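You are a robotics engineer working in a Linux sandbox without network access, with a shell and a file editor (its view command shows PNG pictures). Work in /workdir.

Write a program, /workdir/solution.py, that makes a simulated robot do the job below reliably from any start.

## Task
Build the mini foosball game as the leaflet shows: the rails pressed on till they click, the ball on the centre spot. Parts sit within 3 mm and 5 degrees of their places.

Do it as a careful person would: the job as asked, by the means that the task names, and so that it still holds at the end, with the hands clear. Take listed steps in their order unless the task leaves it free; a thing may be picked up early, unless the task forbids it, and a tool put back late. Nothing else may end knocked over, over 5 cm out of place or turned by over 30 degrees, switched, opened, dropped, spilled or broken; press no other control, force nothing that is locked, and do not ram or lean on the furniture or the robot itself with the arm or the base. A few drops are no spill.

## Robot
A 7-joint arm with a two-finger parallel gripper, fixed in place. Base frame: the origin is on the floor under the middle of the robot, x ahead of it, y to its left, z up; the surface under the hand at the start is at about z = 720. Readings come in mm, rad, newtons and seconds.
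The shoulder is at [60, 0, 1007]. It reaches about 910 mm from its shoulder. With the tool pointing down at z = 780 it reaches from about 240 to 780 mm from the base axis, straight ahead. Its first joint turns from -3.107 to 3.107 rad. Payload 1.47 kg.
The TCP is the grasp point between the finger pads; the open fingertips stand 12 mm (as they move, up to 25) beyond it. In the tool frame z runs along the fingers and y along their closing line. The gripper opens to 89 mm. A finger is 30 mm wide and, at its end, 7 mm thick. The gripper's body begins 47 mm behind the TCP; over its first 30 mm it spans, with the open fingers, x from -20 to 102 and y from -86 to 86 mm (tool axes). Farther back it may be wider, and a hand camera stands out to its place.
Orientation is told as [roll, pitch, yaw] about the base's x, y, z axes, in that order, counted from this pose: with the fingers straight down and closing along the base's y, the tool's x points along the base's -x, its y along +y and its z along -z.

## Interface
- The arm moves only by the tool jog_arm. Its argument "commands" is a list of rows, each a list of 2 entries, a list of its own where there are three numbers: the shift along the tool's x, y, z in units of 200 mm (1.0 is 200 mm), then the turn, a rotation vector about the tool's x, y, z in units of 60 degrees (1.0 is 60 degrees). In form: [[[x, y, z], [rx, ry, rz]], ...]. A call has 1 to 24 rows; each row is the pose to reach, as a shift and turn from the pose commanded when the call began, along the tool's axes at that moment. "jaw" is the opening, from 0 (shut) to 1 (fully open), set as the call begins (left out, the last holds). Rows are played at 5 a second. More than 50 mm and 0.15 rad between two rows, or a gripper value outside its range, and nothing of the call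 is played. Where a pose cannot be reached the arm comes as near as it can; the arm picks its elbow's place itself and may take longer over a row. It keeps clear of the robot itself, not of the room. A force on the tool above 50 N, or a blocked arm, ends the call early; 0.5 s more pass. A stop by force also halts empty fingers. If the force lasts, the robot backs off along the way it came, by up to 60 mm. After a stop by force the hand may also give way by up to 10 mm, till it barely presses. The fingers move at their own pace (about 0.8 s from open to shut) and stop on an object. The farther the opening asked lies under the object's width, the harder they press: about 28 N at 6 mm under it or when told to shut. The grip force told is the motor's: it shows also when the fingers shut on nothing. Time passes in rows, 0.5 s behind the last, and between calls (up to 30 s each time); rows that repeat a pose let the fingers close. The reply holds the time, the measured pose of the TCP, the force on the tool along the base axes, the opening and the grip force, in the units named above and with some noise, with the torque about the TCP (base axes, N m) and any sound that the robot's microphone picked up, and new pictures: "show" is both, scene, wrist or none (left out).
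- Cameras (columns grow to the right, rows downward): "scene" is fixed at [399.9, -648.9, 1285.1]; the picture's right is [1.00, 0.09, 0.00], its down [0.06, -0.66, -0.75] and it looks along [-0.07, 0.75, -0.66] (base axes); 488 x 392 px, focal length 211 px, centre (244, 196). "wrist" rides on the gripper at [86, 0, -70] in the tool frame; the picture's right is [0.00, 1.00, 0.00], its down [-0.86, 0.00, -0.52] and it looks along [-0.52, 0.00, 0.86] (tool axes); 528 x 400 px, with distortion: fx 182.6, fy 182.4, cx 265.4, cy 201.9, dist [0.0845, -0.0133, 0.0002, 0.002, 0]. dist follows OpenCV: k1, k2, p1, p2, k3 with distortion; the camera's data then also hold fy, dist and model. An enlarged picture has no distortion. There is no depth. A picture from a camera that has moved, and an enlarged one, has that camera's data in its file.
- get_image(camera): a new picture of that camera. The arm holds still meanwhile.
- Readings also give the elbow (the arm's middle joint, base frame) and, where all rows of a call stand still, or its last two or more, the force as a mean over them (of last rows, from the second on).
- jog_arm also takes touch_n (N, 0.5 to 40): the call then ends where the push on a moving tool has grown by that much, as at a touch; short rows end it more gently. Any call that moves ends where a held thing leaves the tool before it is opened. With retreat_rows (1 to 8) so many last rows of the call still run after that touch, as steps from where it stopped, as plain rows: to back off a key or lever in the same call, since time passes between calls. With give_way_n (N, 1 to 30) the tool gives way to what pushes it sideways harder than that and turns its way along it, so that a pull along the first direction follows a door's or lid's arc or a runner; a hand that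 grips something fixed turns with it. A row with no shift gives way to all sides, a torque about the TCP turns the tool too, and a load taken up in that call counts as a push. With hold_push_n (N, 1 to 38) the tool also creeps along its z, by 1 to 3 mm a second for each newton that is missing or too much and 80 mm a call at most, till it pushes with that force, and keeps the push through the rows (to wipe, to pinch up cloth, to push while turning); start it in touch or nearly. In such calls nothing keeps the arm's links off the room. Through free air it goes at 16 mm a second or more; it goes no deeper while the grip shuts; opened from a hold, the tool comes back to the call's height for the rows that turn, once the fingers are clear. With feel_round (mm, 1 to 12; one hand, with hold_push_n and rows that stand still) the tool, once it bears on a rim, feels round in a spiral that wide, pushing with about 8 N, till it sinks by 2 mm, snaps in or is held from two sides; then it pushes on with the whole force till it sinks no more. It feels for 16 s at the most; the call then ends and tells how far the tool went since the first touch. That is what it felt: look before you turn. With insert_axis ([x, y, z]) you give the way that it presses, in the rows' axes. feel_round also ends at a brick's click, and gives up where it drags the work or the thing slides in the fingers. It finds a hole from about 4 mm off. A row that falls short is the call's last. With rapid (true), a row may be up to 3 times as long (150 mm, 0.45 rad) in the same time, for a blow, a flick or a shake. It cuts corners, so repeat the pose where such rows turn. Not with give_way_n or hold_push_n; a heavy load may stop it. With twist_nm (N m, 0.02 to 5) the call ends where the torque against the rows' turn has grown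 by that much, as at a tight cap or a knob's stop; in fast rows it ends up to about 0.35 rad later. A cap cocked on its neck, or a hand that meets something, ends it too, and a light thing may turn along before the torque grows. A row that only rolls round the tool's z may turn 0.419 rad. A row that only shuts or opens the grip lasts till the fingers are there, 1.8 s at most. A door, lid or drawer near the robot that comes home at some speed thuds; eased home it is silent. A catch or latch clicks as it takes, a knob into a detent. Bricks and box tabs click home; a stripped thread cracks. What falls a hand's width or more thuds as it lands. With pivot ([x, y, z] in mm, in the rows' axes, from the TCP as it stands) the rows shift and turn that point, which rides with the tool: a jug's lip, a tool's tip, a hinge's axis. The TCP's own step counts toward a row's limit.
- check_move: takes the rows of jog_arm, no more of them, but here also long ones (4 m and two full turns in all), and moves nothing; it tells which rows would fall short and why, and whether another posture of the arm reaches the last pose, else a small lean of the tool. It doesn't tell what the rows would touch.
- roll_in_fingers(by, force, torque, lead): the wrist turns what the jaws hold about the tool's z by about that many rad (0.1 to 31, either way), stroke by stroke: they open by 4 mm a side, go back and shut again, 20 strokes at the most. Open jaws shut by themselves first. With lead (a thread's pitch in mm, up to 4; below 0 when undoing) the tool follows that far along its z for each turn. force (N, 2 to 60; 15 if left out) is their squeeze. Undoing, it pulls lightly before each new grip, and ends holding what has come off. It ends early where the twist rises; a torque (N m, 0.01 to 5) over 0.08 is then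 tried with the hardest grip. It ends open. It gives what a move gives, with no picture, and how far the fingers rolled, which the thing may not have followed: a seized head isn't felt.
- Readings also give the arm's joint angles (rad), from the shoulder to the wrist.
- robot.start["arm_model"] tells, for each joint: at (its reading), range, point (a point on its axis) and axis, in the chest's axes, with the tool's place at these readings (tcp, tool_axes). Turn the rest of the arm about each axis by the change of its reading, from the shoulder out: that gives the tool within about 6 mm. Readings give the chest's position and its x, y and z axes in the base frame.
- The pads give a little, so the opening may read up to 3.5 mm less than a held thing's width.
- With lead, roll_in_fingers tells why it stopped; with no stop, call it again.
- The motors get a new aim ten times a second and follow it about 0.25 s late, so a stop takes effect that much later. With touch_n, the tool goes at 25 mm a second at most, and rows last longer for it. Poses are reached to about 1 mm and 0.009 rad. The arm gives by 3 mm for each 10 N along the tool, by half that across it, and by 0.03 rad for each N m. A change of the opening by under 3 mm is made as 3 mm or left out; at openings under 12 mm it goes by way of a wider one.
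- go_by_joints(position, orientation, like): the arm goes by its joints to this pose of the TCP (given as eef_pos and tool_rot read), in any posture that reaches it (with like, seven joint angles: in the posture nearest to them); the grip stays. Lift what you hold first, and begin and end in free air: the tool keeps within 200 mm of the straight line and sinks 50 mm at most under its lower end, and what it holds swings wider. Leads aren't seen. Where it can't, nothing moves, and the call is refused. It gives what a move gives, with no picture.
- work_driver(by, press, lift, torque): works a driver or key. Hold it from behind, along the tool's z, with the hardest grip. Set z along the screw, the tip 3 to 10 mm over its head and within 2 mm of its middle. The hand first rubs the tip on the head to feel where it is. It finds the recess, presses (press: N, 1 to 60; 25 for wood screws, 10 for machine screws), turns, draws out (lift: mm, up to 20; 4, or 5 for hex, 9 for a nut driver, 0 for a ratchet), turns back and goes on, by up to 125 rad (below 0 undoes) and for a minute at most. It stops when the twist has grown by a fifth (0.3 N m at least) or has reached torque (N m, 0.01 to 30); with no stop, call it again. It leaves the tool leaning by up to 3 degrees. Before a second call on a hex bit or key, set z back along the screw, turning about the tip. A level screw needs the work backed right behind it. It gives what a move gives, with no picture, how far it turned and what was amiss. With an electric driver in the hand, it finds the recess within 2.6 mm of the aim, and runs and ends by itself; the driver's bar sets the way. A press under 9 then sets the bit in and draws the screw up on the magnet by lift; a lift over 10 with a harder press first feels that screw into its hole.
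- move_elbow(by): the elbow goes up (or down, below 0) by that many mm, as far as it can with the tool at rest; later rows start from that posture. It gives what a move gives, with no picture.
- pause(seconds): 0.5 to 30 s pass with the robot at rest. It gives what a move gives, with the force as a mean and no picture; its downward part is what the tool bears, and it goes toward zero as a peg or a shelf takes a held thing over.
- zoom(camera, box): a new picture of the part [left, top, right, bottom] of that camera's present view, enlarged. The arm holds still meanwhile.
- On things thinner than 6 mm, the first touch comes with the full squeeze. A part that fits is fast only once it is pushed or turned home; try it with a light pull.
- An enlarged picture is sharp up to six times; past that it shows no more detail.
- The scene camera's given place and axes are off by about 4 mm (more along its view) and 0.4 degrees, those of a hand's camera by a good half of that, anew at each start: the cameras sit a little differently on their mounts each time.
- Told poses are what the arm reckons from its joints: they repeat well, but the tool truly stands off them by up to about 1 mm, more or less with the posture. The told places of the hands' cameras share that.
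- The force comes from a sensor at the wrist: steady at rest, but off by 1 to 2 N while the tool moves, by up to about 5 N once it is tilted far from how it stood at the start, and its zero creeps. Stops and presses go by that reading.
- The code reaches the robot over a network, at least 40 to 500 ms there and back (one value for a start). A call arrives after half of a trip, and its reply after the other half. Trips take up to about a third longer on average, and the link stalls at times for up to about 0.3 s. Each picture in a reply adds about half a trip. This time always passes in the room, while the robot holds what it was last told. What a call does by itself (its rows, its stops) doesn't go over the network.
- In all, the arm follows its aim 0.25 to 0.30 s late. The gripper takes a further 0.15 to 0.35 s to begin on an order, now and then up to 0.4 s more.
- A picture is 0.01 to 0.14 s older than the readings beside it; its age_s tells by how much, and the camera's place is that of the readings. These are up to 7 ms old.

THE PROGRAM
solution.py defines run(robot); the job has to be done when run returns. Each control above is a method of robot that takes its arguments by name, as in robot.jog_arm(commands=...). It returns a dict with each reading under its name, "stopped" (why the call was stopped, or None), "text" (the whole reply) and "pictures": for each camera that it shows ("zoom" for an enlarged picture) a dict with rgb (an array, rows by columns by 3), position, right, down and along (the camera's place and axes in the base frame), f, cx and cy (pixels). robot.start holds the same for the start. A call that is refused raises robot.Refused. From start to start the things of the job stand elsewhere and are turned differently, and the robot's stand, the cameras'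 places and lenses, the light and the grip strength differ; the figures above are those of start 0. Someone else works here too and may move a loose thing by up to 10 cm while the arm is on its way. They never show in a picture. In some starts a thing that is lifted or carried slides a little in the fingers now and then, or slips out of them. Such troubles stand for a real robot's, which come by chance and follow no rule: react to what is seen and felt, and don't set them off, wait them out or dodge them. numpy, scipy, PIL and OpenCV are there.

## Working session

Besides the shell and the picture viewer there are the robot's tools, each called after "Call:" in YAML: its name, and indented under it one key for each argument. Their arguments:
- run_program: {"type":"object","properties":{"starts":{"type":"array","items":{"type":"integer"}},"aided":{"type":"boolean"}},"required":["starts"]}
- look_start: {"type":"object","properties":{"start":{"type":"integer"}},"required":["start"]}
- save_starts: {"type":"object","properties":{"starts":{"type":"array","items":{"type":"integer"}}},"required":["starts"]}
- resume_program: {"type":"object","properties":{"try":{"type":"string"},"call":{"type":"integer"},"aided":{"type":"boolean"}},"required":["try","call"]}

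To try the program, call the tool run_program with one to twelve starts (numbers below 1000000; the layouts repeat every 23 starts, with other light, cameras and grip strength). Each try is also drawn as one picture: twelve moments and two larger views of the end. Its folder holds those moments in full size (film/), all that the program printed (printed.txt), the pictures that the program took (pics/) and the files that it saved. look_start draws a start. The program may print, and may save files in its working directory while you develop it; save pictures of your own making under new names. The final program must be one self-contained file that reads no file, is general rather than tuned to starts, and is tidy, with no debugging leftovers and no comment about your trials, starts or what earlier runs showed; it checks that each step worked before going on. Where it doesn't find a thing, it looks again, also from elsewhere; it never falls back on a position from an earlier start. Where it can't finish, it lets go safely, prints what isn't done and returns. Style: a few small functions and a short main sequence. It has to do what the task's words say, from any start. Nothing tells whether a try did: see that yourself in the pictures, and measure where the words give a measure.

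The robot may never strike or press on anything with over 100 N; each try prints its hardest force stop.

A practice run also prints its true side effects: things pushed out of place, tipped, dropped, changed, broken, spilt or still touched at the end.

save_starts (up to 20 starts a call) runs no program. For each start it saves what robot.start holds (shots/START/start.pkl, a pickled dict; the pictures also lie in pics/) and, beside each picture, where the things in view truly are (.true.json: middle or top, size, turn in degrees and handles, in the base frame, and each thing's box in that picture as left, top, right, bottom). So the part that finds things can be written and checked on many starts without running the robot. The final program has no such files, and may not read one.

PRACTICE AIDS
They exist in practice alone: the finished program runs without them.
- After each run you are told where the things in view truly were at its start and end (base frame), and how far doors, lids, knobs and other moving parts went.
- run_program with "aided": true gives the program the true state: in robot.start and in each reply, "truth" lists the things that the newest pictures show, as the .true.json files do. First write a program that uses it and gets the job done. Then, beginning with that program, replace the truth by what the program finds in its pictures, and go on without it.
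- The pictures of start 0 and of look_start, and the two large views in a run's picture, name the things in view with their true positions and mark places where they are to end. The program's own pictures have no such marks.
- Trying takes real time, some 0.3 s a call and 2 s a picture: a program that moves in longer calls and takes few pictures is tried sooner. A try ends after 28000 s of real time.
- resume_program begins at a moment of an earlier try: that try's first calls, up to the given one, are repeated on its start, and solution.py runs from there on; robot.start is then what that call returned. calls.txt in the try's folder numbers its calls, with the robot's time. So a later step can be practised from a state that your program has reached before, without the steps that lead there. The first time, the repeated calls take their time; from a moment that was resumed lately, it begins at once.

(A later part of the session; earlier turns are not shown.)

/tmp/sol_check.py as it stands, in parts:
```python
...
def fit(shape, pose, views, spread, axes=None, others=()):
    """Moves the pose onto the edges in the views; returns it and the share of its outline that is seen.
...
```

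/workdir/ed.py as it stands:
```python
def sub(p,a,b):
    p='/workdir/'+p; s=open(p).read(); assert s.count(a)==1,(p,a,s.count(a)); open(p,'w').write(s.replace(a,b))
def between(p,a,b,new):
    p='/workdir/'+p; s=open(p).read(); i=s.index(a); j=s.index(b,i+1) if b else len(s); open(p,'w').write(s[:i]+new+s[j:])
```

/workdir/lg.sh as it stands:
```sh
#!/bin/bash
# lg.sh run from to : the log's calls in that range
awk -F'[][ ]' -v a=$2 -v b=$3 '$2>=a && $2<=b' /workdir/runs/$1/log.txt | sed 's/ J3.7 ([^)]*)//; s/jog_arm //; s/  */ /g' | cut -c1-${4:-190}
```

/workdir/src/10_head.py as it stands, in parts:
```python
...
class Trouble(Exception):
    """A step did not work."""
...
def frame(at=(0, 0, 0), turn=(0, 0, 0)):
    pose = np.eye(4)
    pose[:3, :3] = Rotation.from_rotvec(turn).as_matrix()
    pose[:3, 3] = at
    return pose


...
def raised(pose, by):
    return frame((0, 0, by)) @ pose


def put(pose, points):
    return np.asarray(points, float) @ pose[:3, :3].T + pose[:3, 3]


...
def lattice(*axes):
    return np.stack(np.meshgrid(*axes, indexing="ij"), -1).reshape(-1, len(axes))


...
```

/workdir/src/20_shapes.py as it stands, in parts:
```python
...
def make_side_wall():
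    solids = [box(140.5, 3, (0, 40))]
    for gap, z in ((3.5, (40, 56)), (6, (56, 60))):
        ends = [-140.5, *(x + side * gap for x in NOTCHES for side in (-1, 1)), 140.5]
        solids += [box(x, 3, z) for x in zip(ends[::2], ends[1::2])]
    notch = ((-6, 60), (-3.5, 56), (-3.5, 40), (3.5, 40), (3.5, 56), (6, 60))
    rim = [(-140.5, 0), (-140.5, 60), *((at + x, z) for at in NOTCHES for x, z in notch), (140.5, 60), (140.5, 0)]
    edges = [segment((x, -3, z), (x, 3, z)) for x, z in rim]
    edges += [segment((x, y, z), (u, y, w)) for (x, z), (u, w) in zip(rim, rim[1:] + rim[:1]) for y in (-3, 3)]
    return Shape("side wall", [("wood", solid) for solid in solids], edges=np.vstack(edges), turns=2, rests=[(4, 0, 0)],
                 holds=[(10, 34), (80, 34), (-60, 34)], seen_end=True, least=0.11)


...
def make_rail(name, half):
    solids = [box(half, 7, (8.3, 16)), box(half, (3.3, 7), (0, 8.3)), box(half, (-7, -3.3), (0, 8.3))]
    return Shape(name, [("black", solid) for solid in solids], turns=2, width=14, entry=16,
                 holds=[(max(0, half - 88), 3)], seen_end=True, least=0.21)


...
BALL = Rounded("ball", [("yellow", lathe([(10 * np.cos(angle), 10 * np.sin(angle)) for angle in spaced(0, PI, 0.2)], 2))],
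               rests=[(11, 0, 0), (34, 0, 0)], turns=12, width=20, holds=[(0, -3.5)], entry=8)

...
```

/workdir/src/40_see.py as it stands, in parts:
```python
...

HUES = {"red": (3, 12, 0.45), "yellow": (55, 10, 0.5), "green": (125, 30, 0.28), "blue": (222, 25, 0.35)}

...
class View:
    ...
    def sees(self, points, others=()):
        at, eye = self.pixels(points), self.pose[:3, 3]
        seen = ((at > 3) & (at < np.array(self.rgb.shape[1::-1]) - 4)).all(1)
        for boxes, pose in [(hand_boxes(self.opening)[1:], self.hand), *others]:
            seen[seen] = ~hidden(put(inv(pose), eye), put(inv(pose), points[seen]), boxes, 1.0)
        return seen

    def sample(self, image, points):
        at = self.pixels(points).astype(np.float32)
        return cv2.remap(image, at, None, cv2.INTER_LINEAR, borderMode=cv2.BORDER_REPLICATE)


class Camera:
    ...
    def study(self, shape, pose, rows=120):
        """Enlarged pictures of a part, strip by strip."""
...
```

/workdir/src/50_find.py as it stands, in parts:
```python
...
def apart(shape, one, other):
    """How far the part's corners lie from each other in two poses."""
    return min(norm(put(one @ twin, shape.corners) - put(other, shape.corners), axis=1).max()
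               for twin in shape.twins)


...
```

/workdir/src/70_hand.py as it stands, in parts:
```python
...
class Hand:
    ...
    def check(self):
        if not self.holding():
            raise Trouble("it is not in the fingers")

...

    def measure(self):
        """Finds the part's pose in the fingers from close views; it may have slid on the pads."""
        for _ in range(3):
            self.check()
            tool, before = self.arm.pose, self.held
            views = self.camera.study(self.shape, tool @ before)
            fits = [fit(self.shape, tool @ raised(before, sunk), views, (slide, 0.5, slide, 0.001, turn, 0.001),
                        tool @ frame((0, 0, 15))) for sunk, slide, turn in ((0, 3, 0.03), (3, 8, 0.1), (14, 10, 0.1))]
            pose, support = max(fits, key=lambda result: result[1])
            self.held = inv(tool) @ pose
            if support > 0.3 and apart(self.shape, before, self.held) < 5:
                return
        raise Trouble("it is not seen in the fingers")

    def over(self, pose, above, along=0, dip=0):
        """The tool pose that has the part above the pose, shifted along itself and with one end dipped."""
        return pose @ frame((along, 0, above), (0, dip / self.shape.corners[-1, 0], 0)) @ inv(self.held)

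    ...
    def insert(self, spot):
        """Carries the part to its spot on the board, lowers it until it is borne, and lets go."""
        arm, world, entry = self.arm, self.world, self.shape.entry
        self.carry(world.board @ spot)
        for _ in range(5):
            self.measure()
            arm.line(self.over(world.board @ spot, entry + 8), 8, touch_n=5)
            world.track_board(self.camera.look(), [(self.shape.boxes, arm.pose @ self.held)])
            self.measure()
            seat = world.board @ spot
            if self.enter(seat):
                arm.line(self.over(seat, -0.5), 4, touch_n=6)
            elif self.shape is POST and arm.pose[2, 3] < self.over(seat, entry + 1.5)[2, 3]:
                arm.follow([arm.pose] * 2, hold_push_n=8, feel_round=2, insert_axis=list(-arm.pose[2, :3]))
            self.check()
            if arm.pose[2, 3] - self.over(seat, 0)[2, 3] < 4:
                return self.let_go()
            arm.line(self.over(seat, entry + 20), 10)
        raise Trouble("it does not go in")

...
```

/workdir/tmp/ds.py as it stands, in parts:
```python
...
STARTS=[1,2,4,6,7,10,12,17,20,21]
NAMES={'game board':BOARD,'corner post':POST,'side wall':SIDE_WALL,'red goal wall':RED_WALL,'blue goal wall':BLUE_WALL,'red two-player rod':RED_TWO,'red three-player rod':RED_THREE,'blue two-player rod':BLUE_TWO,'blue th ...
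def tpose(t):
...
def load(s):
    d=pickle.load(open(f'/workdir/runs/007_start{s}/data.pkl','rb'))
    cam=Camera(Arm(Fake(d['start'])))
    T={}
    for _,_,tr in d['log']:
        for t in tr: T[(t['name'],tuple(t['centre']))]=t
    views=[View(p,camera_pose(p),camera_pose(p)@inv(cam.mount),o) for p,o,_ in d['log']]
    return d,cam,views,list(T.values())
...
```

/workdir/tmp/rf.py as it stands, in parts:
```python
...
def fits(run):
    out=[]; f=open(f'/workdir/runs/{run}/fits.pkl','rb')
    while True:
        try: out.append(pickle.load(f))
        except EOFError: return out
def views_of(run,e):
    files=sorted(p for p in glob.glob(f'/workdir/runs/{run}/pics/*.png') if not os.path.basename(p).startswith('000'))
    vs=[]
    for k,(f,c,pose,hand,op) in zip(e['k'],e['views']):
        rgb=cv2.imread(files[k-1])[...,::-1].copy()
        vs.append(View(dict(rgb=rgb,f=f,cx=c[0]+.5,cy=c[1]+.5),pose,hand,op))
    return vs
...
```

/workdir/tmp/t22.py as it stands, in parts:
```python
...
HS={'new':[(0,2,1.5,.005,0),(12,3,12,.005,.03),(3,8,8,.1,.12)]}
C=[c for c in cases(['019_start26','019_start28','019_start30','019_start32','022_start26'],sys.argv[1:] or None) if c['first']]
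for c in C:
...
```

View /tmp/m.png

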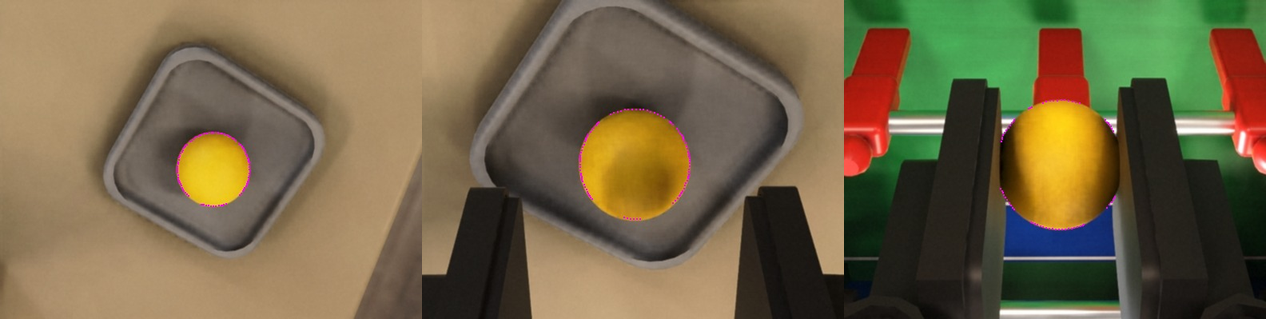

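```bash
cd /workdir && grep ' measure' runs/022_start26/log.txt | awk '{printf "%s ", $(NF-4)" "$(NF-3)}'; echo; cd tmp; python3 - <<'EOF'
from rf import *
for run in ['019_start28','019_start30','022_start26']:
    for e in fits(run):
        if e['shape']=='ball':
            v=views_of(run,e)[0]; p=e['got'][0]
            pts=put(p,lattice(*[(-4,0,4)]*3))[None]
            hsv=cv2.cvtColor(v.sample(v.rgb,pts),cv2.COLOR_RGB2HSV)[0]
            print(run,e['n'],hsv.min(0).round(2),hsv.max(0).round(2)) if e['spread'][0]>2.5 and e['axes'] is not None and e['spread'][2]==0 else None
for s in STARTS:
    d,cam,views,T=load(s); out=[]
    for name in ('small ball','side wall'):
        t=[t for t in T if t['name']==name][0]; H=[]
        pts=np.array([t['centre']],float)+(0,0,0 if 'ball' in name else 5)
        for v in views[5:15]:
            if v.sees(pts)[0]: H.append(cv2.cvtColor(v.sample(v.rgb,pts[None]),cv2.COLOR_RGB2HSV)[0,0])
        H=np.array(H); out.append(f"{name} h {H[:,0].min():.0f}-{H[:,0].max():.0f} s {H[:,1].min():.2f}-{H[:,1].max():.2f}")
    print(s,out)
EOF
```

```text
board 0.49 board 0.48 board 0.01 board 0.04 post 0.36 post 0.31 is now post 0.39 post 0.35 post 0.32 post 0.29 is now post 0.33 post 0.28 is now wall 0.33 wall 0.25 wall 0.32 wall 0.22 wall 0.4 wall 0.4 wall 0.44 wall 0.41 rod 0.4 rod 0.3 rod 0.25 rod 0.26 rod 0.24 rod 0.17 rod 0.42 rod 0.42 rail 0.41 rail 0.31 rail 0.41 rail 0.27 rail 0.43 rail 0.45 rail 0.14 rail 0.15 rail 0.45 rail 0.28 ball 0.58 ball 0.0 ball 0.63 ball 0.12 
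019_start28 617 [ 47.67   0.57 243.77] [ 58.73   0.89 254.95]
019_start28 619 [ 42.89   0.65 196.67] [ 50.06   0.91 243.46]
019_start30 565 [ 53.53   0.74 236.49] [ 56.42   0.89 252.66]
019_start30 567 [ 46.29   0.77 182.8 ] [ 51.94   0.91 206.75]
022_start26 607 [ 46.22   0.83 218.35] [ 49.67   0.92 241.71]
022_start26 609 [ 38.73   0.81 131.94] [ 43.37   0.94 216.89]
022_start26 630 [ 46.31   0.81 246.51] [ 52.21   0.91 254.97]
022_start26 632 [ 40.18   0.85 190.99] [ 46.81   0.92 230.46]
1 ['small ball h 44-55 s 0.69-0.82', 'side wall h 33-42 s 0.40-0.65']
2 ['small ball h 49-53 s 0.77-0.87', 'side wall h 34-45 s 0.45-0.67']
4 ['small ball h 45-58 s 0.65-0.88', 'side wall h 32-46 s 0.41-0.73']
6 ['small ball h 46-57 s 0.69-0.88', 'side wall h 32-44 s 0.43-0.71']
7 ['small ball h 45-60 s 0.61-0.85', 'side wall h 26-36 s 0.49-0.65']
10 ['small ball h 48-52 s 0.79-0.85', 'side wall h 32-43 s 0.43-0.69']
12 ['small ball h 45-52 s 0.72-0.82', 'side wall h 36-48 s 0.33-0.64']
17 ['small ball h 49-55 s 0.45-0.83', 'side wall h 34-42 s 0.33-0.67']
20 ['small ball h 55-56 s 0.59-0.66', 'side wall h 36-49 s 0.32-0.63']
21 ['small ball h 45-54 s 0.83-0.86', 'side wall h 32-43 s 0.50-0.69']
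```

```bash
cd /workdir && python3 - <<'EOF'
from ed import *
sub('src/40_see.py','"yellow": (55, 10, 0.5)','"yellow": (50, 14, 0.55)')
sub('src/20_shapes.py','rests=[(11, 0, 0), (34, 0, 0)]','rests=[(14, 0, 0), (10, 0, 0), (34, 0, 0)]')
sub('src/20_shapes.py','holds=[(0, -3.5)]','holds=[(0, -5)]')
sub('src/20_shapes.py','holds=[(max(0, half - 88), 3)]','holds=[(half - 86, 2.5)]')
between('src/70_hand.py','    def measure(self):','    def over(','''    def measure(self, turn=0.005):
        """Finds the part's pose in the fingers from close views; it may have slid down, or turned that much."""
        for _ in range(3):
            self.check()
            tool, before = self.arm.pose, self.held
            views = self.camera.study(self.shape, tool @ before)
            fits = [fit(self.shape, raised(tool @ before, -sunk), views, (slide, 0.5, slide, 0.001, turn, 0.001),
                        tool @ frame((0, 0, 15))) for sunk, slide in ((0, 2), (4, 5), (11, 5), (18, 5))]
            pose, support = max((fits[0][0], fits[0][1] + 0.02), *fits, key=lambda result: result[1])
            self.held = inv(tool) @ pose
            if support > 0.3 and apart(self.shape, before, self.held) < 5:
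                return
            turn = turn if support > 0.3 else 0.1
        raise Trouble("it is not seen in the fingers")

''')
sub('src/70_hand.py','''        for _ in range(5):
            self.measure()
''','''        for attempt in range(5):
            self.measure(0.1 if attempt else 0.005)
''')
EOF
./build.sh dbg/log.py; ./lg.sh 022_start26 62 72 170
```

```text
[62 152] . 11 {'touch_n': 5} (428.4 237.6 829.1) (0.1 0.2 -88.2) F (-0.1 0.1 -0.3) T (-0.03 -0.03 0.00) w 24.2 
[63 152] fit board 1 (-0.57 0.65 -0.31)(0.00 0.00 -0.14) 0.83
[65 152] fit corner post 2 (0.12 0.02 -0.10)(0.04 0.00 -0.01) 0.71
[66 155] . 5 {'touch_n': 4} (429.4 238.4 823.0) (0.1 0.5 -88.0) F (-0.1 0.1 -0.3) T (-0.02 -0.01 -0.01) w 24.2 
[67 156] . 5 {'touch_n': 4} (430.3 239.2 823.1) (-0.1 0.7 -88.2) F (-0.1 0.3 -0.2) T (-0.04 -0.02 -0.01) w 24.2 
[68 158] . 5 {'touch_n': 4} (429.1 239.3 822.7) (0.2 0.3 -88.0) F (0.0 0.2 -0.4) T (-0.03 -0.01 -0.01) w 24.2 
[69 160] . 5 {'touch_n': 4} (429.8 238.0 823.4) (0.2 0.5 -87.9) F (-0.1 0.3 -0.2) T (-0.05 -0.02 0.00) w 24.2 
[70 162] . 5 {'touch_n': 4} (429.9 238.5 819.8) (0.2 0.5 -88.0) F (-0.2 0.0 0.4) T (-0.08 -0.01 -0.01) w 24.2 stopped in row 4: TOUCH
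[71 165] . 2 {'hold_push_n': 8, 'feel_round': 2} (429.3 238.2 805.1) (0.1 0.2 -88.1) F (-0.3 0.0 0.7) T (-0.04 -0.02 0.00) w 24.2 the tool went since the first touch: [-0
[72 166] . 3 {'jaw': 0.38} (429.3 238.2 805.1) (0.1 0.2 -88.1) F (-0.2 0.0 0.3) T (-0.01 -0.04 0.00) w 34.3 
```

Call:
run_program:
  starts: [24,35,25,43,27,29,44,31,32]

```text
start 24: the program ran to its end; ended at 561 s after 222 calls; force stops 0; side effects: minifoos post2 on the floor; picture: runs/023_start24/film.png
truly, at the start (base frame, mm): game board middle [470.0, 533.0, 732.0], turned -41.0 degrees; corner post middle [311.0, 403.0, 762.0], turned -16.0 degrees; corner post middle [410.0, 193.0, 762.0], turned 78.0 degrees; corner post middle [177.0, 497.0, 762.0], turned -176.0 degrees; corner post middle [352.0, 308.0, 762.0], turned 43.0 degrees; side wall middle [562.0, 295.0, 754.0], turned 45.0 degrees; red goal wall middle [435.0, 334.0, 750.0], turned -54.0 degrees; side wall middle [593.0, 264.0, 754.0], turned 45.0 degrees; blue goal wall middle [289.0, 504.0, 750.0], turned -43.0 degrees; red two-player rod middle [203.0, 664.0, 758.0], turned -44.0 degrees; blue three-player rod middle [195.0, 732.0, 758.0], turned 136.0 degrees; red three-player rod middle [126.0, 739.0, 758.0], turned -44.0 degrees; blue two-player rod middle [272.0, 657.0, 758.0], turned 136.0 degrees; small ball middle [-28.0, 704.0, 734.0], turned -25.0 degrees; long rail middle [742.0, 302.0, 728.0], turned 39.0 degrees; short rail middle [596.0, 135.0, 728.0], turned 28.0 degrees
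truly, at the end (base frame, mm): game board middle [470.0, 533.0, 732.0], turned -41.0 degrees; corner post middle [525.0, 371.0, 770.0], turned 48.0 degrees; corner post middle [303.0, 563.0, 770.0], turned 139.0 degrees; corner post middle [416.0, 695.0, 770.0], turned -41.0 degrees; side wall middle [562.0, 295.0, 754.0], turned 45.0 degrees; red goal wall middle [435.0, 334.0, 750.0], turned -54.0 degrees; side wall middle [593.0, 264.0, 754.0], turned 45.0 degrees; blue goal wall middle [289.0, 504.0, 750.0], turned -43.0 degrees; red two-player rod middle [203.0, 664.0, 758.0], turned -44.0 degrees; blue three-player rod middle [195.0, 732.0, 758.0], turned 136.0 degrees; red three-player rod middle [126.0, 739.0, 758.0], turned -44.0 degrees; blue two-player rod middle [272.0, 657.0, 758.0], turned 136.0 degrees; small ball middle [-28.0, 704.0, 734.0], turned -25.0 degrees; long rail middle [742.0, 302.0, 728.0], turned 39.0 degrees; short rail middle [596.0, 135.0, 728.0], turned 28.0 degrees; long rail middle [731.0, 181.0, 728.0], turned -133.0 degrees
Stopped: it was not found. Not done: corner post, side wall, side wall, red goal wall, blue goal wall, red 2-player rod, red 3-player rod, blue 3-player rod, blue 2-player rod, long rail, long rail, short rail, short rail, ball.

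start 35: the program ran to its end; ended at 1262 s after 684 calls; force stops 0; side effects: none; picture: runs/023_start35/film.png
truly, at the start (base frame, mm): game board middle [486.0, 548.0, 732.0], turned -50.0 degrees; corner post middle [271.0, 464.0, 762.0], turned -77.0 degrees; corner post middle [409.0, 292.0, 762.0], turned -134.0 degrees; corner post middle [304.0, 410.0, 762.0], turned -170.0 degrees; corner post middle [386.0, 336.0, 762.0], turned 96.0 degrees; side wall middle [610.0, 360.0, 754.0], turned 48.0 degrees; red goal wall middle [422.0, 384.0, 750.0], turned -38.0 degrees; side wall middle [642.0, 331.0, 754.0], turned 48.0 degrees; blue goal wall middle [293.0, 516.0, 750.0], turned -45.0 degrees; red two-player rod middle [212.0, 676.0, 758.0], turned -45.0 degrees; blue three-player rod middle [204.0, 745.0, 758.0], turned 135.0 degrees; red three-player rod middle [93.0, 744.0, 747.0], turned 133.0 degrees; blue two-player rod middle [281.0, 669.0, 758.0], turned 135.0 degrees; small ball middle [-4.0, 721.0, 734.0], turned -60.0 degrees; long rail middle [722.0, 340.0, 728.0], turned 48.0 degrees; short rail middle [739.0, 208.0, 728.0], turned 49.0 degrees
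truly, at the end (base frame, mm): game board middle [439.0, 490.0, 732.0], turned -50.0 degrees; corner post middle [600.0, 433.0, 770.0], turned -50.0 degrees; corner post middle [466.0, 322.0, 770.0], turned 40.0 degrees; corner post middle [278.0, 547.0, 770.0], turned -50.0 degrees; corner post middle [411.0, 659.0, 770.0], turned -140.0 degrees; side wall middle [372.0, 434.0, 774.0], turned -50.0 degrees; red goal wall middle [337.0, 611.0, 774.0], turned 40.0 degrees; side wall middle [506.0, 546.0, 774.0], turned 130.0 degrees; blue goal wall middle [539.0, 369.0, 774.0], turned -140.0 degrees; red two-player rod middle [356.0, 558.0, 776.0], turned -50.0 degrees; blue three-player rod middle [433.0, 531.0, 776.0], turned 130.0 degrees; red three-player rod middle [445.0, 450.0, 776.0], turned -50.0 degrees; blue two-player rod middle [523.0, 424.0, 776.0], turned 130.0 degrees; small ball middle [439.0, 490.0, 753.0], turned -8.0 degrees; long rail middle [506.0, 546.0, 804.0], turned 130.0 degrees; short rail middle [532.0, 377.0, 804.0], turned 39.0 degrees

start 25: the program ran to its end; ended at 591 s after 226 calls; force stops 0; side effects: none; picture: runs/023_start25/film.png
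truly, at the start (base frame, mm): game board middle [513.0, 160.0, 732.0], turned -92.0 degrees; corner post middle [316.0, 331.0, 762.0], turned -13.0 degrees; corner post middle [298.0, 383.0, 762.0], turned 1.0 degrees; corner post middle [333.0, -115.0, 762.0], turned -129.0 degrees; corner post middle [296.0, -44.0, 762.0], turned 119.0 degrees; side wall middle [534.0, -59.0, 754.0], turned -2.0 degrees; red goal wall middle [347.0, 47.0, 750.0], turned 86.0 degrees; side wall middle [533.0, -103.0, 754.0], turned -2.0 degrees; blue goal wall middle [364.0, 255.0, 750.0], turned -90.0 degrees; red two-player rod middle [479.0, 478.0, 758.0], turned -100.0 degrees; blue three-player rod middle [531.0, 523.0, 758.0], turned 80.0 degrees; red three-player rod middle [498.0, 584.0, 758.0], turned -100.0 degrees; blue two-player rod middle [511.0, 417.0, 758.0], turned 80.0 degrees; small ball middle [303.0, 593.0, 734.0], turned -102.0 degrees; long rail middle [441.0, -175.0, 728.0], turned -3.0 degrees; short rail middle [375.0, -257.0, 728.0], turned 0.0 degrees
truly, at the end (base frame, mm): game board middle [513.0, 160.0, 732.0], turned -92.0 degrees; corner post middle [562.0, 85.0, 786.0], turned -78.0 degrees; corner post middle [422.0, 16.0, 770.0], turned -2.0 degrees; corner post middle [431.0, 310.0, 770.0], turned -2.0 degrees; corner post middle [605.0, 304.0, 770.0], turned 88.0 degrees; side wall middle [534.0, -59.0, 754.0], turned -2.0 degrees; red goal wall middle [347.0, 47.0, 750.0], turned 86.0 degrees; side wall middle [533.0, -103.0, 754.0], turned -2.0 degrees; blue goal wall middle [364.0, 255.0, 750.0], turned -90.0 degrees; red two-player rod middle [479.0, 478.0, 758.0], turned -100.0 degrees; blue three-player rod middle [531.0,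 523.0, 758.0], turned 80.0 degrees; red three-player rod middle [498.0, 584.0, 758.0], turned -100.0 degrees; blue two-player rod middle [511.0, 417.0, 758.0], turned 80.0 degrees; small ball middle [303.0, 593.0, 734.0], turned -102.0 degrees; long rail middle [441.0, -175.0, 728.0], turned -3.0 degrees; long rail middle [432.0, -220.0, 728.0], turned 1.0 degrees
Stopped: it was not found. Not done: corner post, side wall, side wall, red goal wall, blue goal wall, red 2-player rod, red 3-player rod, blue 3-player rod, blue 2-player rod, long rail, long rail, short rail, short rail, ball.

start 43: the program ran to its end; ended at 1260 s after 648 calls; force stops 0; side effects: none; picture: runs/023_start43/film.png
truly, at the start (base frame, mm): game board middle [420.0, 422.0, 732.0], turned -44.0 degrees; corner post middle [70.0, 424.0, 762.0], turned 97.0 degrees; corner post middle [338.0, 158.0, 762.0], turned -59.0 degrees; corner post middle [180.0, 292.0, 762.0], turned 73.0 degrees; corner post middle [458.0, 65.0, 762.0], turned -93.0 degrees; side wall middle [550.0, 235.0, 754.0], turned 45.0 degrees; red goal wall middle [350.0, 236.0, 750.0], turned -36.0 degrees; side wall middle [581.0, 204.0, 754.0], turned 45.0 degrees; blue goal wall middle [199.0, 384.0, 750.0], turned 119.0 degrees; red two-player rod middle [181.0, 634.0, 758.0], turned -61.0 degrees; blue three-player rod middle [193.0, 702.0, 758.0], turned 119.0 degrees; red three-player rod middle [171.0, 775.0, 751.0], turned 126.0 degrees; blue two-player rod middle [245.0, 607.0, 758.0], turned 119.0 degrees; small ball middle [-36.0, 618.0, 734.0], turned -47.0 degrees; long rail middle [624.0, 176.0, 728.0], turned 50.0 degrees; short rail middle [554.0, -42.0, 728.0],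 turned 160.0 degrees
truly, at the end (base frame, mm): game board middle [420.0, 422.0, 732.0], turned -44.0 degrees; corner post middle [375.0, 587.0, 770.0], turned 46.0 degrees; corner post middle [464.0, 257.0, 770.0], turned -44.0 degrees; corner post middle [586.0, 382.0, 770.0], turned -134.0 degrees; corner post middle [253.0, 462.0, 770.0], turned 46.0 degrees; side wall middle [359.0, 359.0, 774.0], turned -44.0 degrees; red goal wall middle [306.0, 531.0, 774.0], turned 46.0 degrees; side wall middle [480.0, 485.0, 774.0], turned -44.0 degrees; blue goal wall middle [532.0, 312.0, 774.0], turned -134.0 degrees; red two-player rod middle [329.0, 480.0, 776.0], turned -44.0 degrees; blue three-player rod middle [410.0, 462.0, 776.0], turned 136.0 degrees; red three-player rod middle [429.0, 382.0, 776.0], turned -44.0 degrees; blue two-player rod middle [510.0, 364.0, 776.0], turned 136.0 degrees; small ball middle [420.0, 422.0, 753.0], turned 100.0 degrees; long rail middle [359.0, 359.0, 804.0], turned -44.0 degrees; short rail middle [525.0, 319.0, 804.0], turned -134.0 degrees

start 27: the program ran to its end; ended at 972 s after 600 calls; force stops 0; side effects: none; picture: runs/023_start27/film.png
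truly, at the start (base frame, mm): game board middle [636.0, 109.0, 732.0], turned -90.0 degrees; corner post middle [471.0, 314.0, 762.0], turned -119.0 degrees; corner post middle [389.0, 280.0, 762.0], turned -101.0 degrees; corner post middle [438.0, 9.0, 762.0], turned 73.0 degrees; corner post middle [442.0, -78.0, 762.0], turned -3.0 degrees; side wall middle [631.0, -111.0, 754.0], turned 0.0 degrees; red goal wall middle [488.0, 2.0, 750.0], turned -93.0 degrees; side wall middle [631.0, -155.0, 754.0], turned 0.0 degrees; blue goal wall middle [438.0, 158.0, 750.0], turned -89.0 degrees; red two-player rod middle [634.0, 402.0, 758.0], turned -72.0 degrees; blue three-player rod middle [658.0, 466.0, 758.0], turned 108.0 degrees; red three-player rod middle [600.0, 504.0, 758.0], turned -72.0 degrees; blue two-player rod middle [755.0, 385.0, 758.0], turned 103.0 degrees; long rail middle [552.0, -212.0, 728.0], turned 5.0 degrees; short rail middle [511.0, -297.0, 728.0], turned 1.0 degrees; long rail middle [584.0, -259.0, 728.0], turned 3.0 degrees
truly, at the end (base frame, mm): game board middle [636.0, 109.0, 732.0], turned -90.0 degrees; corner post middle [548.0, 256.0, 770.0], turned 0.0 degrees; corner post middle [550.0, -38.0, 770.0], turned 0.0 degrees; corner post middle [724.0, -38.0, 770.0], turned -180.0 degrees; corner post middle [723.0, 257.0, 770.0], turned 0.0 degrees; side wall middle [549.0, 108.0, 774.0], turned -90.0 degrees; red goal wall middle [635.0, 267.0, 774.0], turned 0.0 degrees; side wall middle [724.0, 110.0, 774.0], turned -90.0 degrees; blue goal wall middle [636.0, -48.0, 774.0], turned -180.0 degrees; red two-player rod middle [614.0, 214.0, 776.0], turned -89.0 degrees; blue three-player rod middle [659.0, 144.0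, 776.0], turned 90.0 degrees; red three-player rod middle [616.0, 74.0, 776.0], turned -90.0 degrees; blue two-player rod middle [659.0, 4.0, 776.0], turned 90.0 degrees; small ball middle [636.0, 109.0, 753.0], turned 56.0 degrees; long rail middle [549.0, 108.0, 804.0], turned -90.0 degrees; short rail middle [636.0, -38.0, 804.0], turned 0.0 degrees

start 29: the program ran to its end; ended at 1086 s after 606 calls; force stops 0; side effects: none; picture: runs/023_start29/film.png
truly, at the start (base frame, mm): game board middle [555.0, 112.0, 732.0], turned 89.0 degrees; corner post middle [276.0, 206.0, 762.0], turned -11.0 degrees; corner post middle [370.0, 304.0, 762.0], turned -47.0 degrees; corner post middle [332.0, 96.0, 762.0], turned 2.0 degrees; corner post middle [305.0, 161.0, 762.0], turned 70.0 degrees; side wall middle [461.0, -122.0, 754.0], turned 3.0 degrees; red goal wall middle [346.0, 8.0, 750.0], turned -145.0 degrees; side wall middle [463.0, -166.0, 754.0], turned 3.0 degrees; blue goal wall middle [410.0, 180.0, 750.0], turned -90.0 degrees; red two-player rod middle [440.0, 428.0, 758.0], turned -94.0 degrees; blue three-player rod middle [487.0, 479.0, 758.0], turned 86.0 degrees; red three-player rod middle [526.0, 574.0, 747.0], turned -78.0 degrees; blue two-player rod middle [479.0, 371.0, 758.0], turned 86.0 degrees; small ball middle [317.0, 551.0, 734.0], turned -96.0 degrees; long rail middle [439.0, -221.0, 728.0], turned 4.0 degrees; short rail middle [444.0, -405.0, 728.0], turned 1.0 degrees
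truly, at the end (base frame, mm): game board middle [555.0, 112.0, 732.0], turned 90.0 degrees; corner post middle [641.0, -36.0, 770.0], turned 0.0 degrees; corner post middle [470.0, 260.0, 770.0], turned 89.0 degrees; corner post middle [644.0, 259.0, 770.0], turned 180.0 degrees; corner post middle [467.0, -34.0, 770.0], turned 179.0 degrees; side wall middle [469.0, 114.0, 774.0], turned -91.0 degrees; red goal wall middle [553.0, -45.0, 774.0], turned 179.0 degrees; side wall middle [643.0, 112.0, 774.0], turned -90.0 degrees; blue goal wall middle [557.0, 270.0, 774.0], turned 0.0 degrees; red two-player rod middle [577.0, 8.0, 776.0], turned 90.0 degrees; blue three-player rod middle [534.0, 78.0, 776.0], turned -91.0 degrees; red three-player rod middle [578.0, 148.0, 776.0], turned 90.0 degrees; blue two-player rod middle [535.0, 218.0, 776.0], turned -90.0 degrees; small ball middle [555.0, 112.0, 753.0], turned 50.0 degrees; long rail middle [643.0, 112.0, 804.0], turned -90.0 degrees; short rail middle [557.0, 260.0, 804.0], turned 180.0 degrees

start 44: the program ran to its end; ended at 1129 s after 663 calls; force stops 0; side effects: none; picture: runs/023_start44/film.png
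truly, at the start (base frame, mm): game board middle [395.0, 480.0, 732.0], turned -50.0 degrees; corner post middle [133.0, 451.0, 762.0], turned -60.0 degrees; corner post middle [248.0, 322.0, 762.0], turned -166.0 degrees; corner post middle [345.0, 242.0, 762.0], turned -130.0 degrees; corner post middle [424.0, 130.0, 762.0], turned 102.0 degrees; side wall middle [528.0, 297.0, 754.0], turned 45.0 degrees; red goal wall middle [353.0, 300.0, 750.0], turned -44.0 degrees; side wall middle [559.0, 266.0, 754.0], turned 45.0 degrees; blue goal wall middle [218.0, 437.0, 750.0], turned -45.0 degrees; red two-player rod middle [170.0, 668.0, 758.0], turned -52.0 degrees; blue three-player rod middle [171.0, 737.0, 758.0], turned 128.0 degrees; red three-player rod middle [142.0, 828.0, 747.0], turned -40.0 degrees; blue two-player rod middle [238.0, 652.0, 758.0], turned 128.0 degrees; small ball middle [-67.0, 654.0, 734.0], turned -10.0 degrees; long rail middle [579.0, 229.0, 728.0], turned -134.0 degrees; short rail middle [618.0, 84.0, 728.0], turned 37.0 degrees
truly, at the end (base frame, mm): game board middle [395.0, 480.0, 732.0], turned -50.0 degrees; corner post middle [556.0, 424.0, 770.0], turned -140.0 degrees; corner post middle [367.0, 649.0, 770.0], turned 40.0 degrees; corner post middle [234.0, 537.0, 770.0], turned -50.0 degrees; corner post middle [423.0, 312.0, 770.0], turned 130.0 degrees; side wall middle [328.0, 424.0, 774.0], turned -50.0 degrees; red goal wall middle [294.0, 601.0, 774.0], turned 40.0 degrees; side wall middle [462.0, 537.0, 774.0], turned -50.0 degrees; blue goal wall middle [496.0, 359.0, 774.0], turned -140.0 degrees; red two-player rod middle [311.0, 547.0, 776.0], turned -50.0 degrees; blue three-player rod middle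 [389.0, 521.0, 776.0], turned 130.0 degrees; red three-player rod middle [401.0, 440.0, 776.0], turned -50.0 degrees; blue two-player rod middle [479.0, 414.0, 776.0], turned 130.0 degrees; small ball middle [395.0, 480.0, 753.0], turned 138.0 degrees; long rail middle [328.0, 424.0, 804.0], turned 130.0 degrees; short rail middle [301.0, 593.0, 804.0], turned 40.0 degrees

start 31: the program ran to its end; ended at 1014 s after 607 calls; force stops 0; side effects: none; picture: runs/023_start31/film.png
truly, at the start (base frame, mm): game board middle [539.0, 102.0, 732.0], turned -89.0 degrees; corner post middle [318.0, 237.0, 762.0], turned 87.0 degrees; corner post middle [297.0, 280.0, 762.0], turned -7.0 degrees; corner post middle [300.0, 110.0, 762.0], turned 79.0 degrees; corner post middle [313.0, 173.0, 762.0], turned -135.0 degrees; side wall middle [463.0, -120.0, 754.0], turned 5.0 degrees; red goal wall middle [343.0, 2.0, 750.0], turned -55.0 degrees; side wall middle [467.0, -164.0, 754.0], turned 5.0 degrees; blue goal wall middle [382.0, 194.0, 750.0], turned -94.0 degrees; red two-player rod middle [461.0, 410.0, 758.0], turned -83.0 degrees; blue three-player rod middle [497.0, 469.0, 758.0], turned 97.0 degrees; red three-player rod middle [540.0, 559.0, 747.0], turned -92.0 degrees; blue two-player rod middle [510.0, 361.0, 758.0], turned 97.0 degrees; small ball middle [306.0, 489.0, 734.0], turned -76.0 degrees; long rail middle [475.0, -229.0, 728.0], turned 1.0 degrees; short rail middle [343.0, -306.0, 728.0], turned -9.0 degrees
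truly, at the end (base frame, mm): game board middle [539.0, 102.0, 732.0], turned -89.0 degrees; corner post middle [628.0, -44.0, 770.0], turned -89.0 degrees; corner post middle [623.0, 251.0, 770.0], turned 1.0 degrees; corner post middle [449.0, 248.0, 770.0], turned 91.0 degrees; corner post middle [454.0, -46.0, 770.0], turned 1.0 degrees; side wall middle [452.0, 100.0, 774.0], turned -89.0 degrees; red goal wall middle [536.0, 260.0, 774.0], turned 1.0 degrees; side wall middle [626.0, 103.0, 774.0], turned -89.0 degrees; blue goal wall middle [541.0, -55.0, 774.0], turned -179.0 degrees; red two-player rod middle [516.0, 206.0, 776.0], turned -89.0 degrees; blue three-player rod middle [560.0, 137.0, 776.0], turned 91.0 degrees; red three-player rod middle [518.0, 66.0, 776.0], turned -89.0 degrees; blue two-player rod middle [563.0, -3.0, 776.0], turned 91.0 degrees; small ball middle [539.0, 102.0, 753.0], turned 85.0 degrees; long rail middle [626.0, 103.0, 804.0], turned -89.0 degrees; short rail middle [540.0, -45.0, 804.0], turned 1.0 degrees

start 32: the program ran to its end; ended at 1182 s after 605 calls; force stops 0; side effects: none; picture: runs/023_start32/film.png
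truly, at the start (base frame, mm): game board middle [505.0, 218.0, 732.0], turned -91.0 degrees; corner post middle [379.0, 457.0, 762.0], turned 48.0 degrees; corner post middle [284.0, 266.0, 762.0], turned -99.0 degrees; corner post middle [272.0, 176.0, 762.0], turned -81.0 degrees; corner post middle [279.0, 103.0, 762.0], turned 177.0 degrees; side wall middle [487.0, -26.0, 754.0], turned -2.0 degrees; red goal wall middle [362.0, 98.0, 750.0], turned -93.0 degrees; side wall middle [486.0, -70.0, 754.0], turned -2.0 degrees; blue goal wall middle [361.0, 325.0, 750.0], turned -92.0 degrees; red two-player rod middle [512.0, 521.0, 758.0], turned -89.0 degrees; blue three-player rod middle [555.0, 576.0, 758.0], turned 91.0 degrees; red three-player rod middle [511.0, 629.0, 758.0], turned -89.0 degrees; blue two-player rod middle [556.0, 468.0, 758.0], turned 91.0 degrees; small ball middle [315.0, 646.0, 734.0], turned -56.0 degrees; long rail middle [477.0, -119.0, 728.0], turned 0.0 degrees; short rail middle [357.0, -208.0, 728.0], turned -6.0 degrees
truly, at the end (base frame, mm): game board middle [505.0, 218.0, 732.0], turned -91.0 degrees; corner post middle [419.0, 366.0, 770.0], turned 179.0 degrees; corner post middle [593.0, 364.0, 770.0], turned -1.0 degrees; corner post middle [591.0, 70.0, 770.0], turned 89.0 degrees; corner post middle [416.0, 71.0, 770.0], turned -1.0 degrees; side wall middle [418.0, 219.0, 774.0], turned -90.0 degrees; red goal wall middle [506.0, 375.0, 774.0], turned -1.0 degrees; side wall middle [592.0, 217.0, 774.0], turned -90.0 degrees; blue goal wall middle [503.0, 60.0, 774.0], turned 179.0 degrees; red two-player rod middle [484.0, 324.0, 776.0], turned -91.0 degrees; blue three-player rod middle [526.0, 253.0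, 776.0], turned 89.0 degrees; red three-player rod middle [483.0, 183.0, 776.0], turned -90.0 degrees; blue two-player rod middle [527.0, 113.0, 776.0], turned 89.0 degrees; small ball middle [505.0, 218.0, 753.0], turned 97.0 degrees; long rail middle [418.0, 219.0, 804.0], turned -90.0 degrees; short rail middle [503.0, 70.0, 804.0], turned -1.0 degrees
```

```bash
cd /workdir; cat > sm.sh <<'EOF'
#!/bin/bash
# sm.sh runs... : troubles, sounds and ends
for r in "$@"; do r=$(basename $r); echo "== $r snaps $(grep -c 'heard: snap' /workdir/runs/$r/log.txt) feels $(grep -c feel_round /workdir/runs/$r/log.txt)"; grep -E 'TROUBLE|heard: [^s]|SURVEY missing ..[a-z]|NOT SEATED|MOVE|END|Error|Refused|left the tool|out of reach' /workdir/runs/$r/log.txt | sed -E 's/\. jog_arm.* (heard|stopped)/\1/; s/\. jog_arm.*out of reach.*/short/; s/  */ /g' | cut -c1-110; done
EOF
./sm.sh runs/023_*
```

```text
== 023_start24 snaps 0 feels 1
[48 104] SURVEY missing ['corner post']
[59 164] stopped in row 10: the held thing left the tool; the commanded pose is now the measured one
[59 164] TROUBLE in insert it slipped out of the fingers
[189 438] SURVEY missing ['short rail', 'corner post']
[220 527] SURVEY missing ['corner post']
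[222 561] END cpu 170 views 82
== 023_start25 snaps 0 feels 1
[147 362] stopped in row 19: the held thing left the tool; the commanded pose is now the measured one
[147 362] TROUBLE in insert it slipped out of the fingers
[191 459] SURVEY missing ['corner post']
[224 556] SURVEY missing ['corner post']
[226 590] END cpu 164 views 86
== 023_start27 snaps 4 feels 2
[600 972] END cpu 91 views 196
== 023_start29 snaps 4 feels 2
[606 1086] END cpu 92 views 196
== 023_start31 snaps 4 feels 1
[607 1014] END cpu 90 views 196
== 023_start32 snaps 4 feels 2
[605 1182] END cpu 92 views 199
== 023_start35 snaps 4 feels 2
[218 468] MOVE red goal wall done
[236 501] MOVE blue goal wall done
[379 754] TROUBLE in grasp the fingers met something
[684 1262] END cpu 97 views 209
== 023_start43 snaps 4 feels 2
[334 680] short
[334 680] TROUBLE in insert the arm did not get there
[336 683] short
[343 700] short
[648 1260] END cpu 96 views 204
== 023_start44 snaps 4 feels 1
[416 734] TROUBLE in grasp the fingers met something
[469 821] INSPECT long rail (-0.14 0.82 6.63)(2.59 3.41 -0.05) 0.81 NOT SEATED
[663 1129] END cpu 93 views 221
```

```bash
cd /workdir && grep -E "FIND corner" runs/023_start24/log.txt | cut -c1-220; ./lg.sh 023_start24 54 61 170; echo; ./lg.sh 023_start25 142 149 170;  echo; ./lg.sh 023_start35 374 380 170; echo; ./lg.sh 023_start43 329 345 260; echo; ./lg.sh 023_start44 411 417 170;  ./lg.sh 023_start44 447 469 170 | grep -v ' fit '
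```

```text
[48 104] FIND corner post [(0.46, '(177 497 720)', 0), (0.46, '(352 308 720)', 0), (0.45, '(311 403 720)', 0), (0.17, '(410 192 720)', 0), (0.04, '(277 542 720)', 0)]
[73 197] FIND corner post [(0.27, '(410 192 720)', 0), (0.16, '(413 188 720)', 0), (0.02, '(395 144 720)', 0)]
[189 438] FIND corner post [(0.04, '(307 538 720)', 0), (0.04, '(743 168 720)', 0)]
[220 527] FIND corner post [(0.03, '(489 262 720)', 0), (0.03, '(284 532 720)', 0)]
[54 151] fit corner post 1 (-0.21 -0.15 0.00)(0.00 0.00 0.28) 0.77
[54 151] measure corner post 0.32 (177.0 497.6 720.0)
[55 156] . 14 {'touch_n': 5} (177.5 497.3 797.1) (0.5 0.1 -176.5) F (0.1 -0.2 0.0) T (0.03 0.00 0.01) w 35.5 
[56 158] . 3 {'jaw': 0.17} (177.5 497.4 797.3) (0.5 0.1 -176.0) F (-0.3 -0.3 0.2) T (0.06 -0.03 0.01) w 24.0 
[56 158] GRASP corner post done
[57 159] . 5 (176.8 496.8 822.3) (0.5 0.1 -176.0) F (0.1 0.2 -0.4) T (-0.03 0.01 0.00) w 24.0 
[58 161] . 4 (177.5 496.0 908.6) (0.6 0.1 -176.0) F (-0.4 -0.4 -1.0) T (0.06 -0.06 0.01) w 24.0 
[59 164] . 24 (182.3 432.2 908.0) (0.2 0.0 -142.1) F (0.1 -0.2 -0.1) T (0.02 0.02 0.01) w 14.7 heard: thud, thud | stopped in row 10: the held thing left the tool; the co
[59 164] TROUBLE in insert it slipped out of the fingers
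[60 166] . 3 {'jaw': 0.38} (182.3 432.3 908.1) (0.1 0.0 -142.1) F (-0.1 -0.2 0.2) T (0.02 -0.02 0.01) w 33.6 
[61 168] . 5 (182.4 432.6 938.4) (0.1 0.0 -142.1) F (-0.4 0.1 0.1) T (-0.02 -0.07 -0.01) w 33.6 

[142 346] fit corner post 1 (0.44 -0.42 0.00)(0.00 0.00 -0.02) 0.77
[142 346] measure corner post 0.23 (315.5 330.9 720.0)
[143 351] . 14 {'touch_n': 5} (315.8 330.4 796.7) (0.1 -0.1 -12.9) F (-0.1 -0.1 0.2) T (0.03 0.00 0.00) w 34.3 
[144 354] . 3 {'jaw': 0.17} (315.9 330.4 797.2) (0.1 -0.1 -13.0) F (-0.3 0.0 0.2) T (0.02 -0.04 0.00) w 24.1 
[144 354] GRASP corner post done
[145 356] . 5 (316.1 330.6 821.8) (0.2 -0.1 -13.0) F (-0.2 0.1 -0.5) T (0.01 -0.03 0.00) w 24.1 
[146 358] . 4 (316.0 330.8 909.4) (0.1 -0.1 -13.0) F (-0.3 -0.1 -0.6) T (0.03 -0.03 0.00) w 24.1 
[147 362] . 22 (579.4 51.4 908.8) (-0.2 0.2 -85.1) F (0.0 0.0 0.1) T (0.02 0.00 0.00) w 13.3 heard: thud | stopped in row 19: the held thing left the tool; the commanded 
[147 362] TROUBLE in insert it slipped out of the fingers
[148 364] . 3 {'jaw': 0.38} (579.4 51.3 908.8) (-0.2 0.1 -85.1) F (-0.2 -0.1 0.1) T (0.03 -0.03 0.00) w 34.3 
[149 366] . 5 (579.1 51.2 939.3) (-0.2 0.1 -85.1) F (-0.3 -0.2 -0.2) T (0.04 -0.04 -0.01) w 34.3 

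[374 744] . 24 {'jaw': 0.25} (191.6 512.8 881.9) (5.7 -2.7 -31.7) F (0.2 -0.6 0.1) T (0.11 0.00 0.01) w 20.0 
[375 748] . 19 {'jaw': 0.25} (76.1 728.9 881.2) (0.5 -10.2 42.3) F (0.5 -0.5 -0.1) T (0.11 0.05 0.01) w 20.0 
[376 748] fit red 3-player rod 1 (0.32 -0.12 -0.58)(-0.42 -0.23 0.01) 0.81
[376 748] measure red 3-player rod 0.28 (78.1 730.5 757.3)
[377 752] . 3 {'touch_n': 5} (76.9 728.8 817.6) (0.2 -10.6 42.3) F (0.4 -0.8 0.0) T (0.15 0.04 0.02) w 20.0 
[378 752] fit red 3-player rod 1 (-0.18 -0.15 0.21)(0.13 -0.02 -0.02) 0.77
[378 752] measure red 3-player rod 0.23 (78.1 730.3 757.6)
[379 754] . 14 {'touch_n': 5} (75.9 728.2 803.8) (0.1 -10.5 42.7) F (0.4 -1.5 0.9) T (0.13 0.05 0.01) w 20.0 stopped in row 8: TOUCH
[379 754] TROUBLE in grasp the fingers met something
[380 756] . 3 {'jaw': 0.22} (75.9 728.3 803.9) (0.1 -10.5 42.7) F (0.5 -0.8 0.2) T (0.14 0.05 0.01) w 20.0 

[329 670] . 2 {'touch_n': 5} (149.9 763.1 840.4) (-4.6 -23.2 37.9) F (-0.6 0.4 -0.1) T (-0.02 -0.08 -0.11) w 20.1 
[330 670] fit red 3-player rod 1 (0.58 -0.63 -0.22)(0.13 -0.10 -0.20) 0.67
[330 670] measure red 3-player rod 0.18 (155.1 764.6 764.8)
[331 674] . 14 {'touch_n': 5} (150.1 762.7 783.1) (-5.3 -23.2 38.2) F (-0.2 0.4 -0.1) T (-0.01 -0.03 -0.09) w 20.1 
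[332 676] . 3 {'jaw': 0.01} (149.8 762.5 782.8) (-5.3 -23.1 38.2) F (-0.3 0.5 -0.2) T (-0.04 -0.06 -0.11) w 9.9 
[332 676] GRASP red 3-player rod done
[333 678] . 5 (149.8 762.9 807.3) (-5.3 -23.0 38.2) F (-0.2 0.3 -1.1) T (-0.01 0.00 -0.09) w 9.9 
[334 680] . 4 (149.5 760.7 882.8) (-5.0 -23.5 38.2) F (-0.4 0.2 -0.8) T (-0.01 -0.02 -0.08) w 9.9 out of reach, approached as far as the arm can: row 4 (row 4: the arm is stretched; short by 25.0 mm and 0.0 rad)
[334 680] TROUBLE in insert the arm did not get there
[335 682] . 5 (150.2 758.7 905.7) (-4.7 -23.6 38.2) F (-0.2 0.2 -0.9) T (-0.01 0.01 -0.09) w 9.9 
[336 683] . 4 (149.9 758.3 905.8) (-4.8 -23.6 38.2) F (-0.3 0.2 -1.2) T (0.00 -0.04 -0.09) w 9.9 out of reach, approached as far as the arm can: row 2 (row 2: the arm is stretched; short by 4.0 mm and 0.017 rad)
[337 688] . 11 {'touch_n': 5} (150.1 762.9 802.5) (-4.9 -23.5 38.2) F (-0.2 0.2 -1.0) T (-0.01 -0.01 -0.08) w 9.9 
[338 692] . 14 {'touch_n': 3} (150.4 763.0 782.7) (-4.4 -23.2 38.0) F (-0.4 -0.1 0.2) T (0.04 -0.05 -0.07) w 9.9 stopped in row 13: TOUCH
[339 693] . 3 {'jaw': 0.22} (150.4 763.1 782.8) (-4.8 -22.8 38.1) F (-0.4 -0.1 -0.3) T (0.06 -0.07 -0.07) w 20.1 
[340 695] . 6 (150.2 762.8 812.4) (-4.8 -22.8 38.1) F (-0.4 0.3 -0.1) T (-0.01 -0.06 -0.09) w 20.1 
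[341 697] . 3 (149.9 761.6 872.0) (-4.7 -22.9 38.1) F (-0.3 0.3 -0.5) T (0.02 -0.06 -0.08) w 20.1 
[342 699] . 3 {'jaw': 0.22} (150.0 761.6 871.9) (-4.7 -22.9 38.1) F (-0.5 0.1 -0.2) T (0.03 -0.07 -0.08) w 20.1 
[343 700] . 6 (149.8 760.4 882.2) (-4.6 -23.0 38.1) F (-0.2 0.4 -0.2) T (-0.02 -0.02 -0.08) w 20.1 out of reach, approached as far as the arm can: row 3 (row 3: the arm is stretched; short by 6.0 mm and 0.0 rad)
[344 702] . 1 (150.2 759.8 891.6) (-4.5 -23.0 38.0) F (0.0 0.4 -0.1) T (-0.02 -0.01 -0.10) w 20.1 
[345 707] . 24 (279.8 437.3 910.6) (9.0 -3.4 -63.0) F (-0.2 0.5 0.0) T (-0.06 -0.03 -0.06) w 20.1 

[411 722] . 1 (537.0 371.9 881.7) (-0.2 0.0 -140.2) F (-0.3 -0.3 0.5) T (0.02 -0.04 0.00) w 19.9 
[412 724] . 11 {'jaw': 0.29} (613.3 263.2 882.1) (0.1 -0.2 -134.3) F (-0.3 -0.2 0.3) T (0.00 -0.05 0.01) w 25.9 
[413 724] fit long rail 1 (2.31 -0.51 0.00)(0.00 0.00 0.20) 0.67
[413 724] measure long rail 0.37 (581.3 230.1 720.0)
[414 730] . 5 {'touch_n': 5} (614.3 264.3 781.2) (0.1 -0.2 -133.8) F (-0.3 -0.3 0.5) T (0.03 -0.05 0.00) w 25.9 
[415 730] fit long rail 1 (-2.42 -0.09 0.00)(0.00 0.00 0.01) 0.73
[415 730] measure long rail 0.34 (579.7 228.3 720.0)
[416 734] . 14 {'touch_n': 5} (613.3 263.3 753.2) (-0.4 0.1 -133.8) F (0.1 -0.1 1.3) T (0.04 -0.02 -0.01) w 25.9 stopped in row 14: TOUCH
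[416 734] TROUBLE in grasp the fingers met something
[417 735] . 3 {'jaw': 0.27} (613.2 263.2 753.1) (-0.4 0.1 -133.8) F (-0.3 -0.2 0.4) T (0.02 -0.03 0.00) w 23.1 
[450 799] . 1 {'touch_n': 5} (356.4 391.3 855.8) (0.0 20.5 129.8) F (-0.9 0.1 0.1) T (-0.03 -0.12 0.03) w 14.0 
[458 803] . 5 {'touch_n': 4} (353.8 393.8 863.2) (0.3 18.8 130.0) F (-0.9 0.3 0.0) T (-0.06 -0.11 0.02) w 14.0 
[459 805] . 5 {'touch_n': 4} (354.7 394.1 863.7) (-0.4 18.6 129.8) F (-0.9 0.3 0.1) T (-0.07 -0.10 0.02) w 14.0 
[460 807] . 5 {'touch_n': 4} (354.7 393.5 862.7) (0.3 18.9 130.2) F (-0.9 0.2 0.0) T (-0.04 -0.10 0.02) w 14.0 
[461 809] . 5 {'touch_n': 4} (354.1 394.3 863.3) (-0.1 18.7 129.9) F (-0.9 0.1 0.0) T (-0.03 -0.12 0.03) w 14.0 
[462 814] . 20 {'touch_n': 4} (354.7 393.1 851.1) (0.0 20.6 130.1) F (-1.0 0.2 0.0) T (-0.05 -0.14 0.04) w 14.0 
[463 815] . 3 {'touch_n': 6} (353.9 394.7 840.9) (0.0 20.6 130.0) F (-0.5 0.0 1.8) T (0.19 0.06 -0.03) w 14.0 
[464 817] . 3 {'jaw': 0.27} (354.0 394.7 840.9) (0.0 20.7 130.0) F (-0.7 0.2 0.5) T (-0.03 -0.07 0.02) w 24.5 
[465 818] . 5 (353.9 394.4 871.3) (-0.1 20.7 130.0) F (-1.0 0.2 0.3) T (-0.04 -0.11 0.02) w 24.5 
[465 818] INSERT long rail done
[466 819] . 1 (354.0 394.3 871.0) (0.0 20.7 130.0) F (-1.0 0.2 0.2) T (-0.03 -0.11 0.02) w 24.5 
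[468 821] . 3 (300.1 348.9 870.1) (-0.2 20.7 130.1) F (-0.9 0.2 0.3) T (-0.03 -0.10 0.03) w 24.5 
[469 821] INSPECT long rail (-0.14 0.82 6.63)(2.59 3.41 -0.05) 0.81 NOT SEATED
[469 821] PLAN long rail (329.3 425.3 802.6) grip (48.0 0.0 27.5) lean 4 0 spin -1.78 -1.79
```

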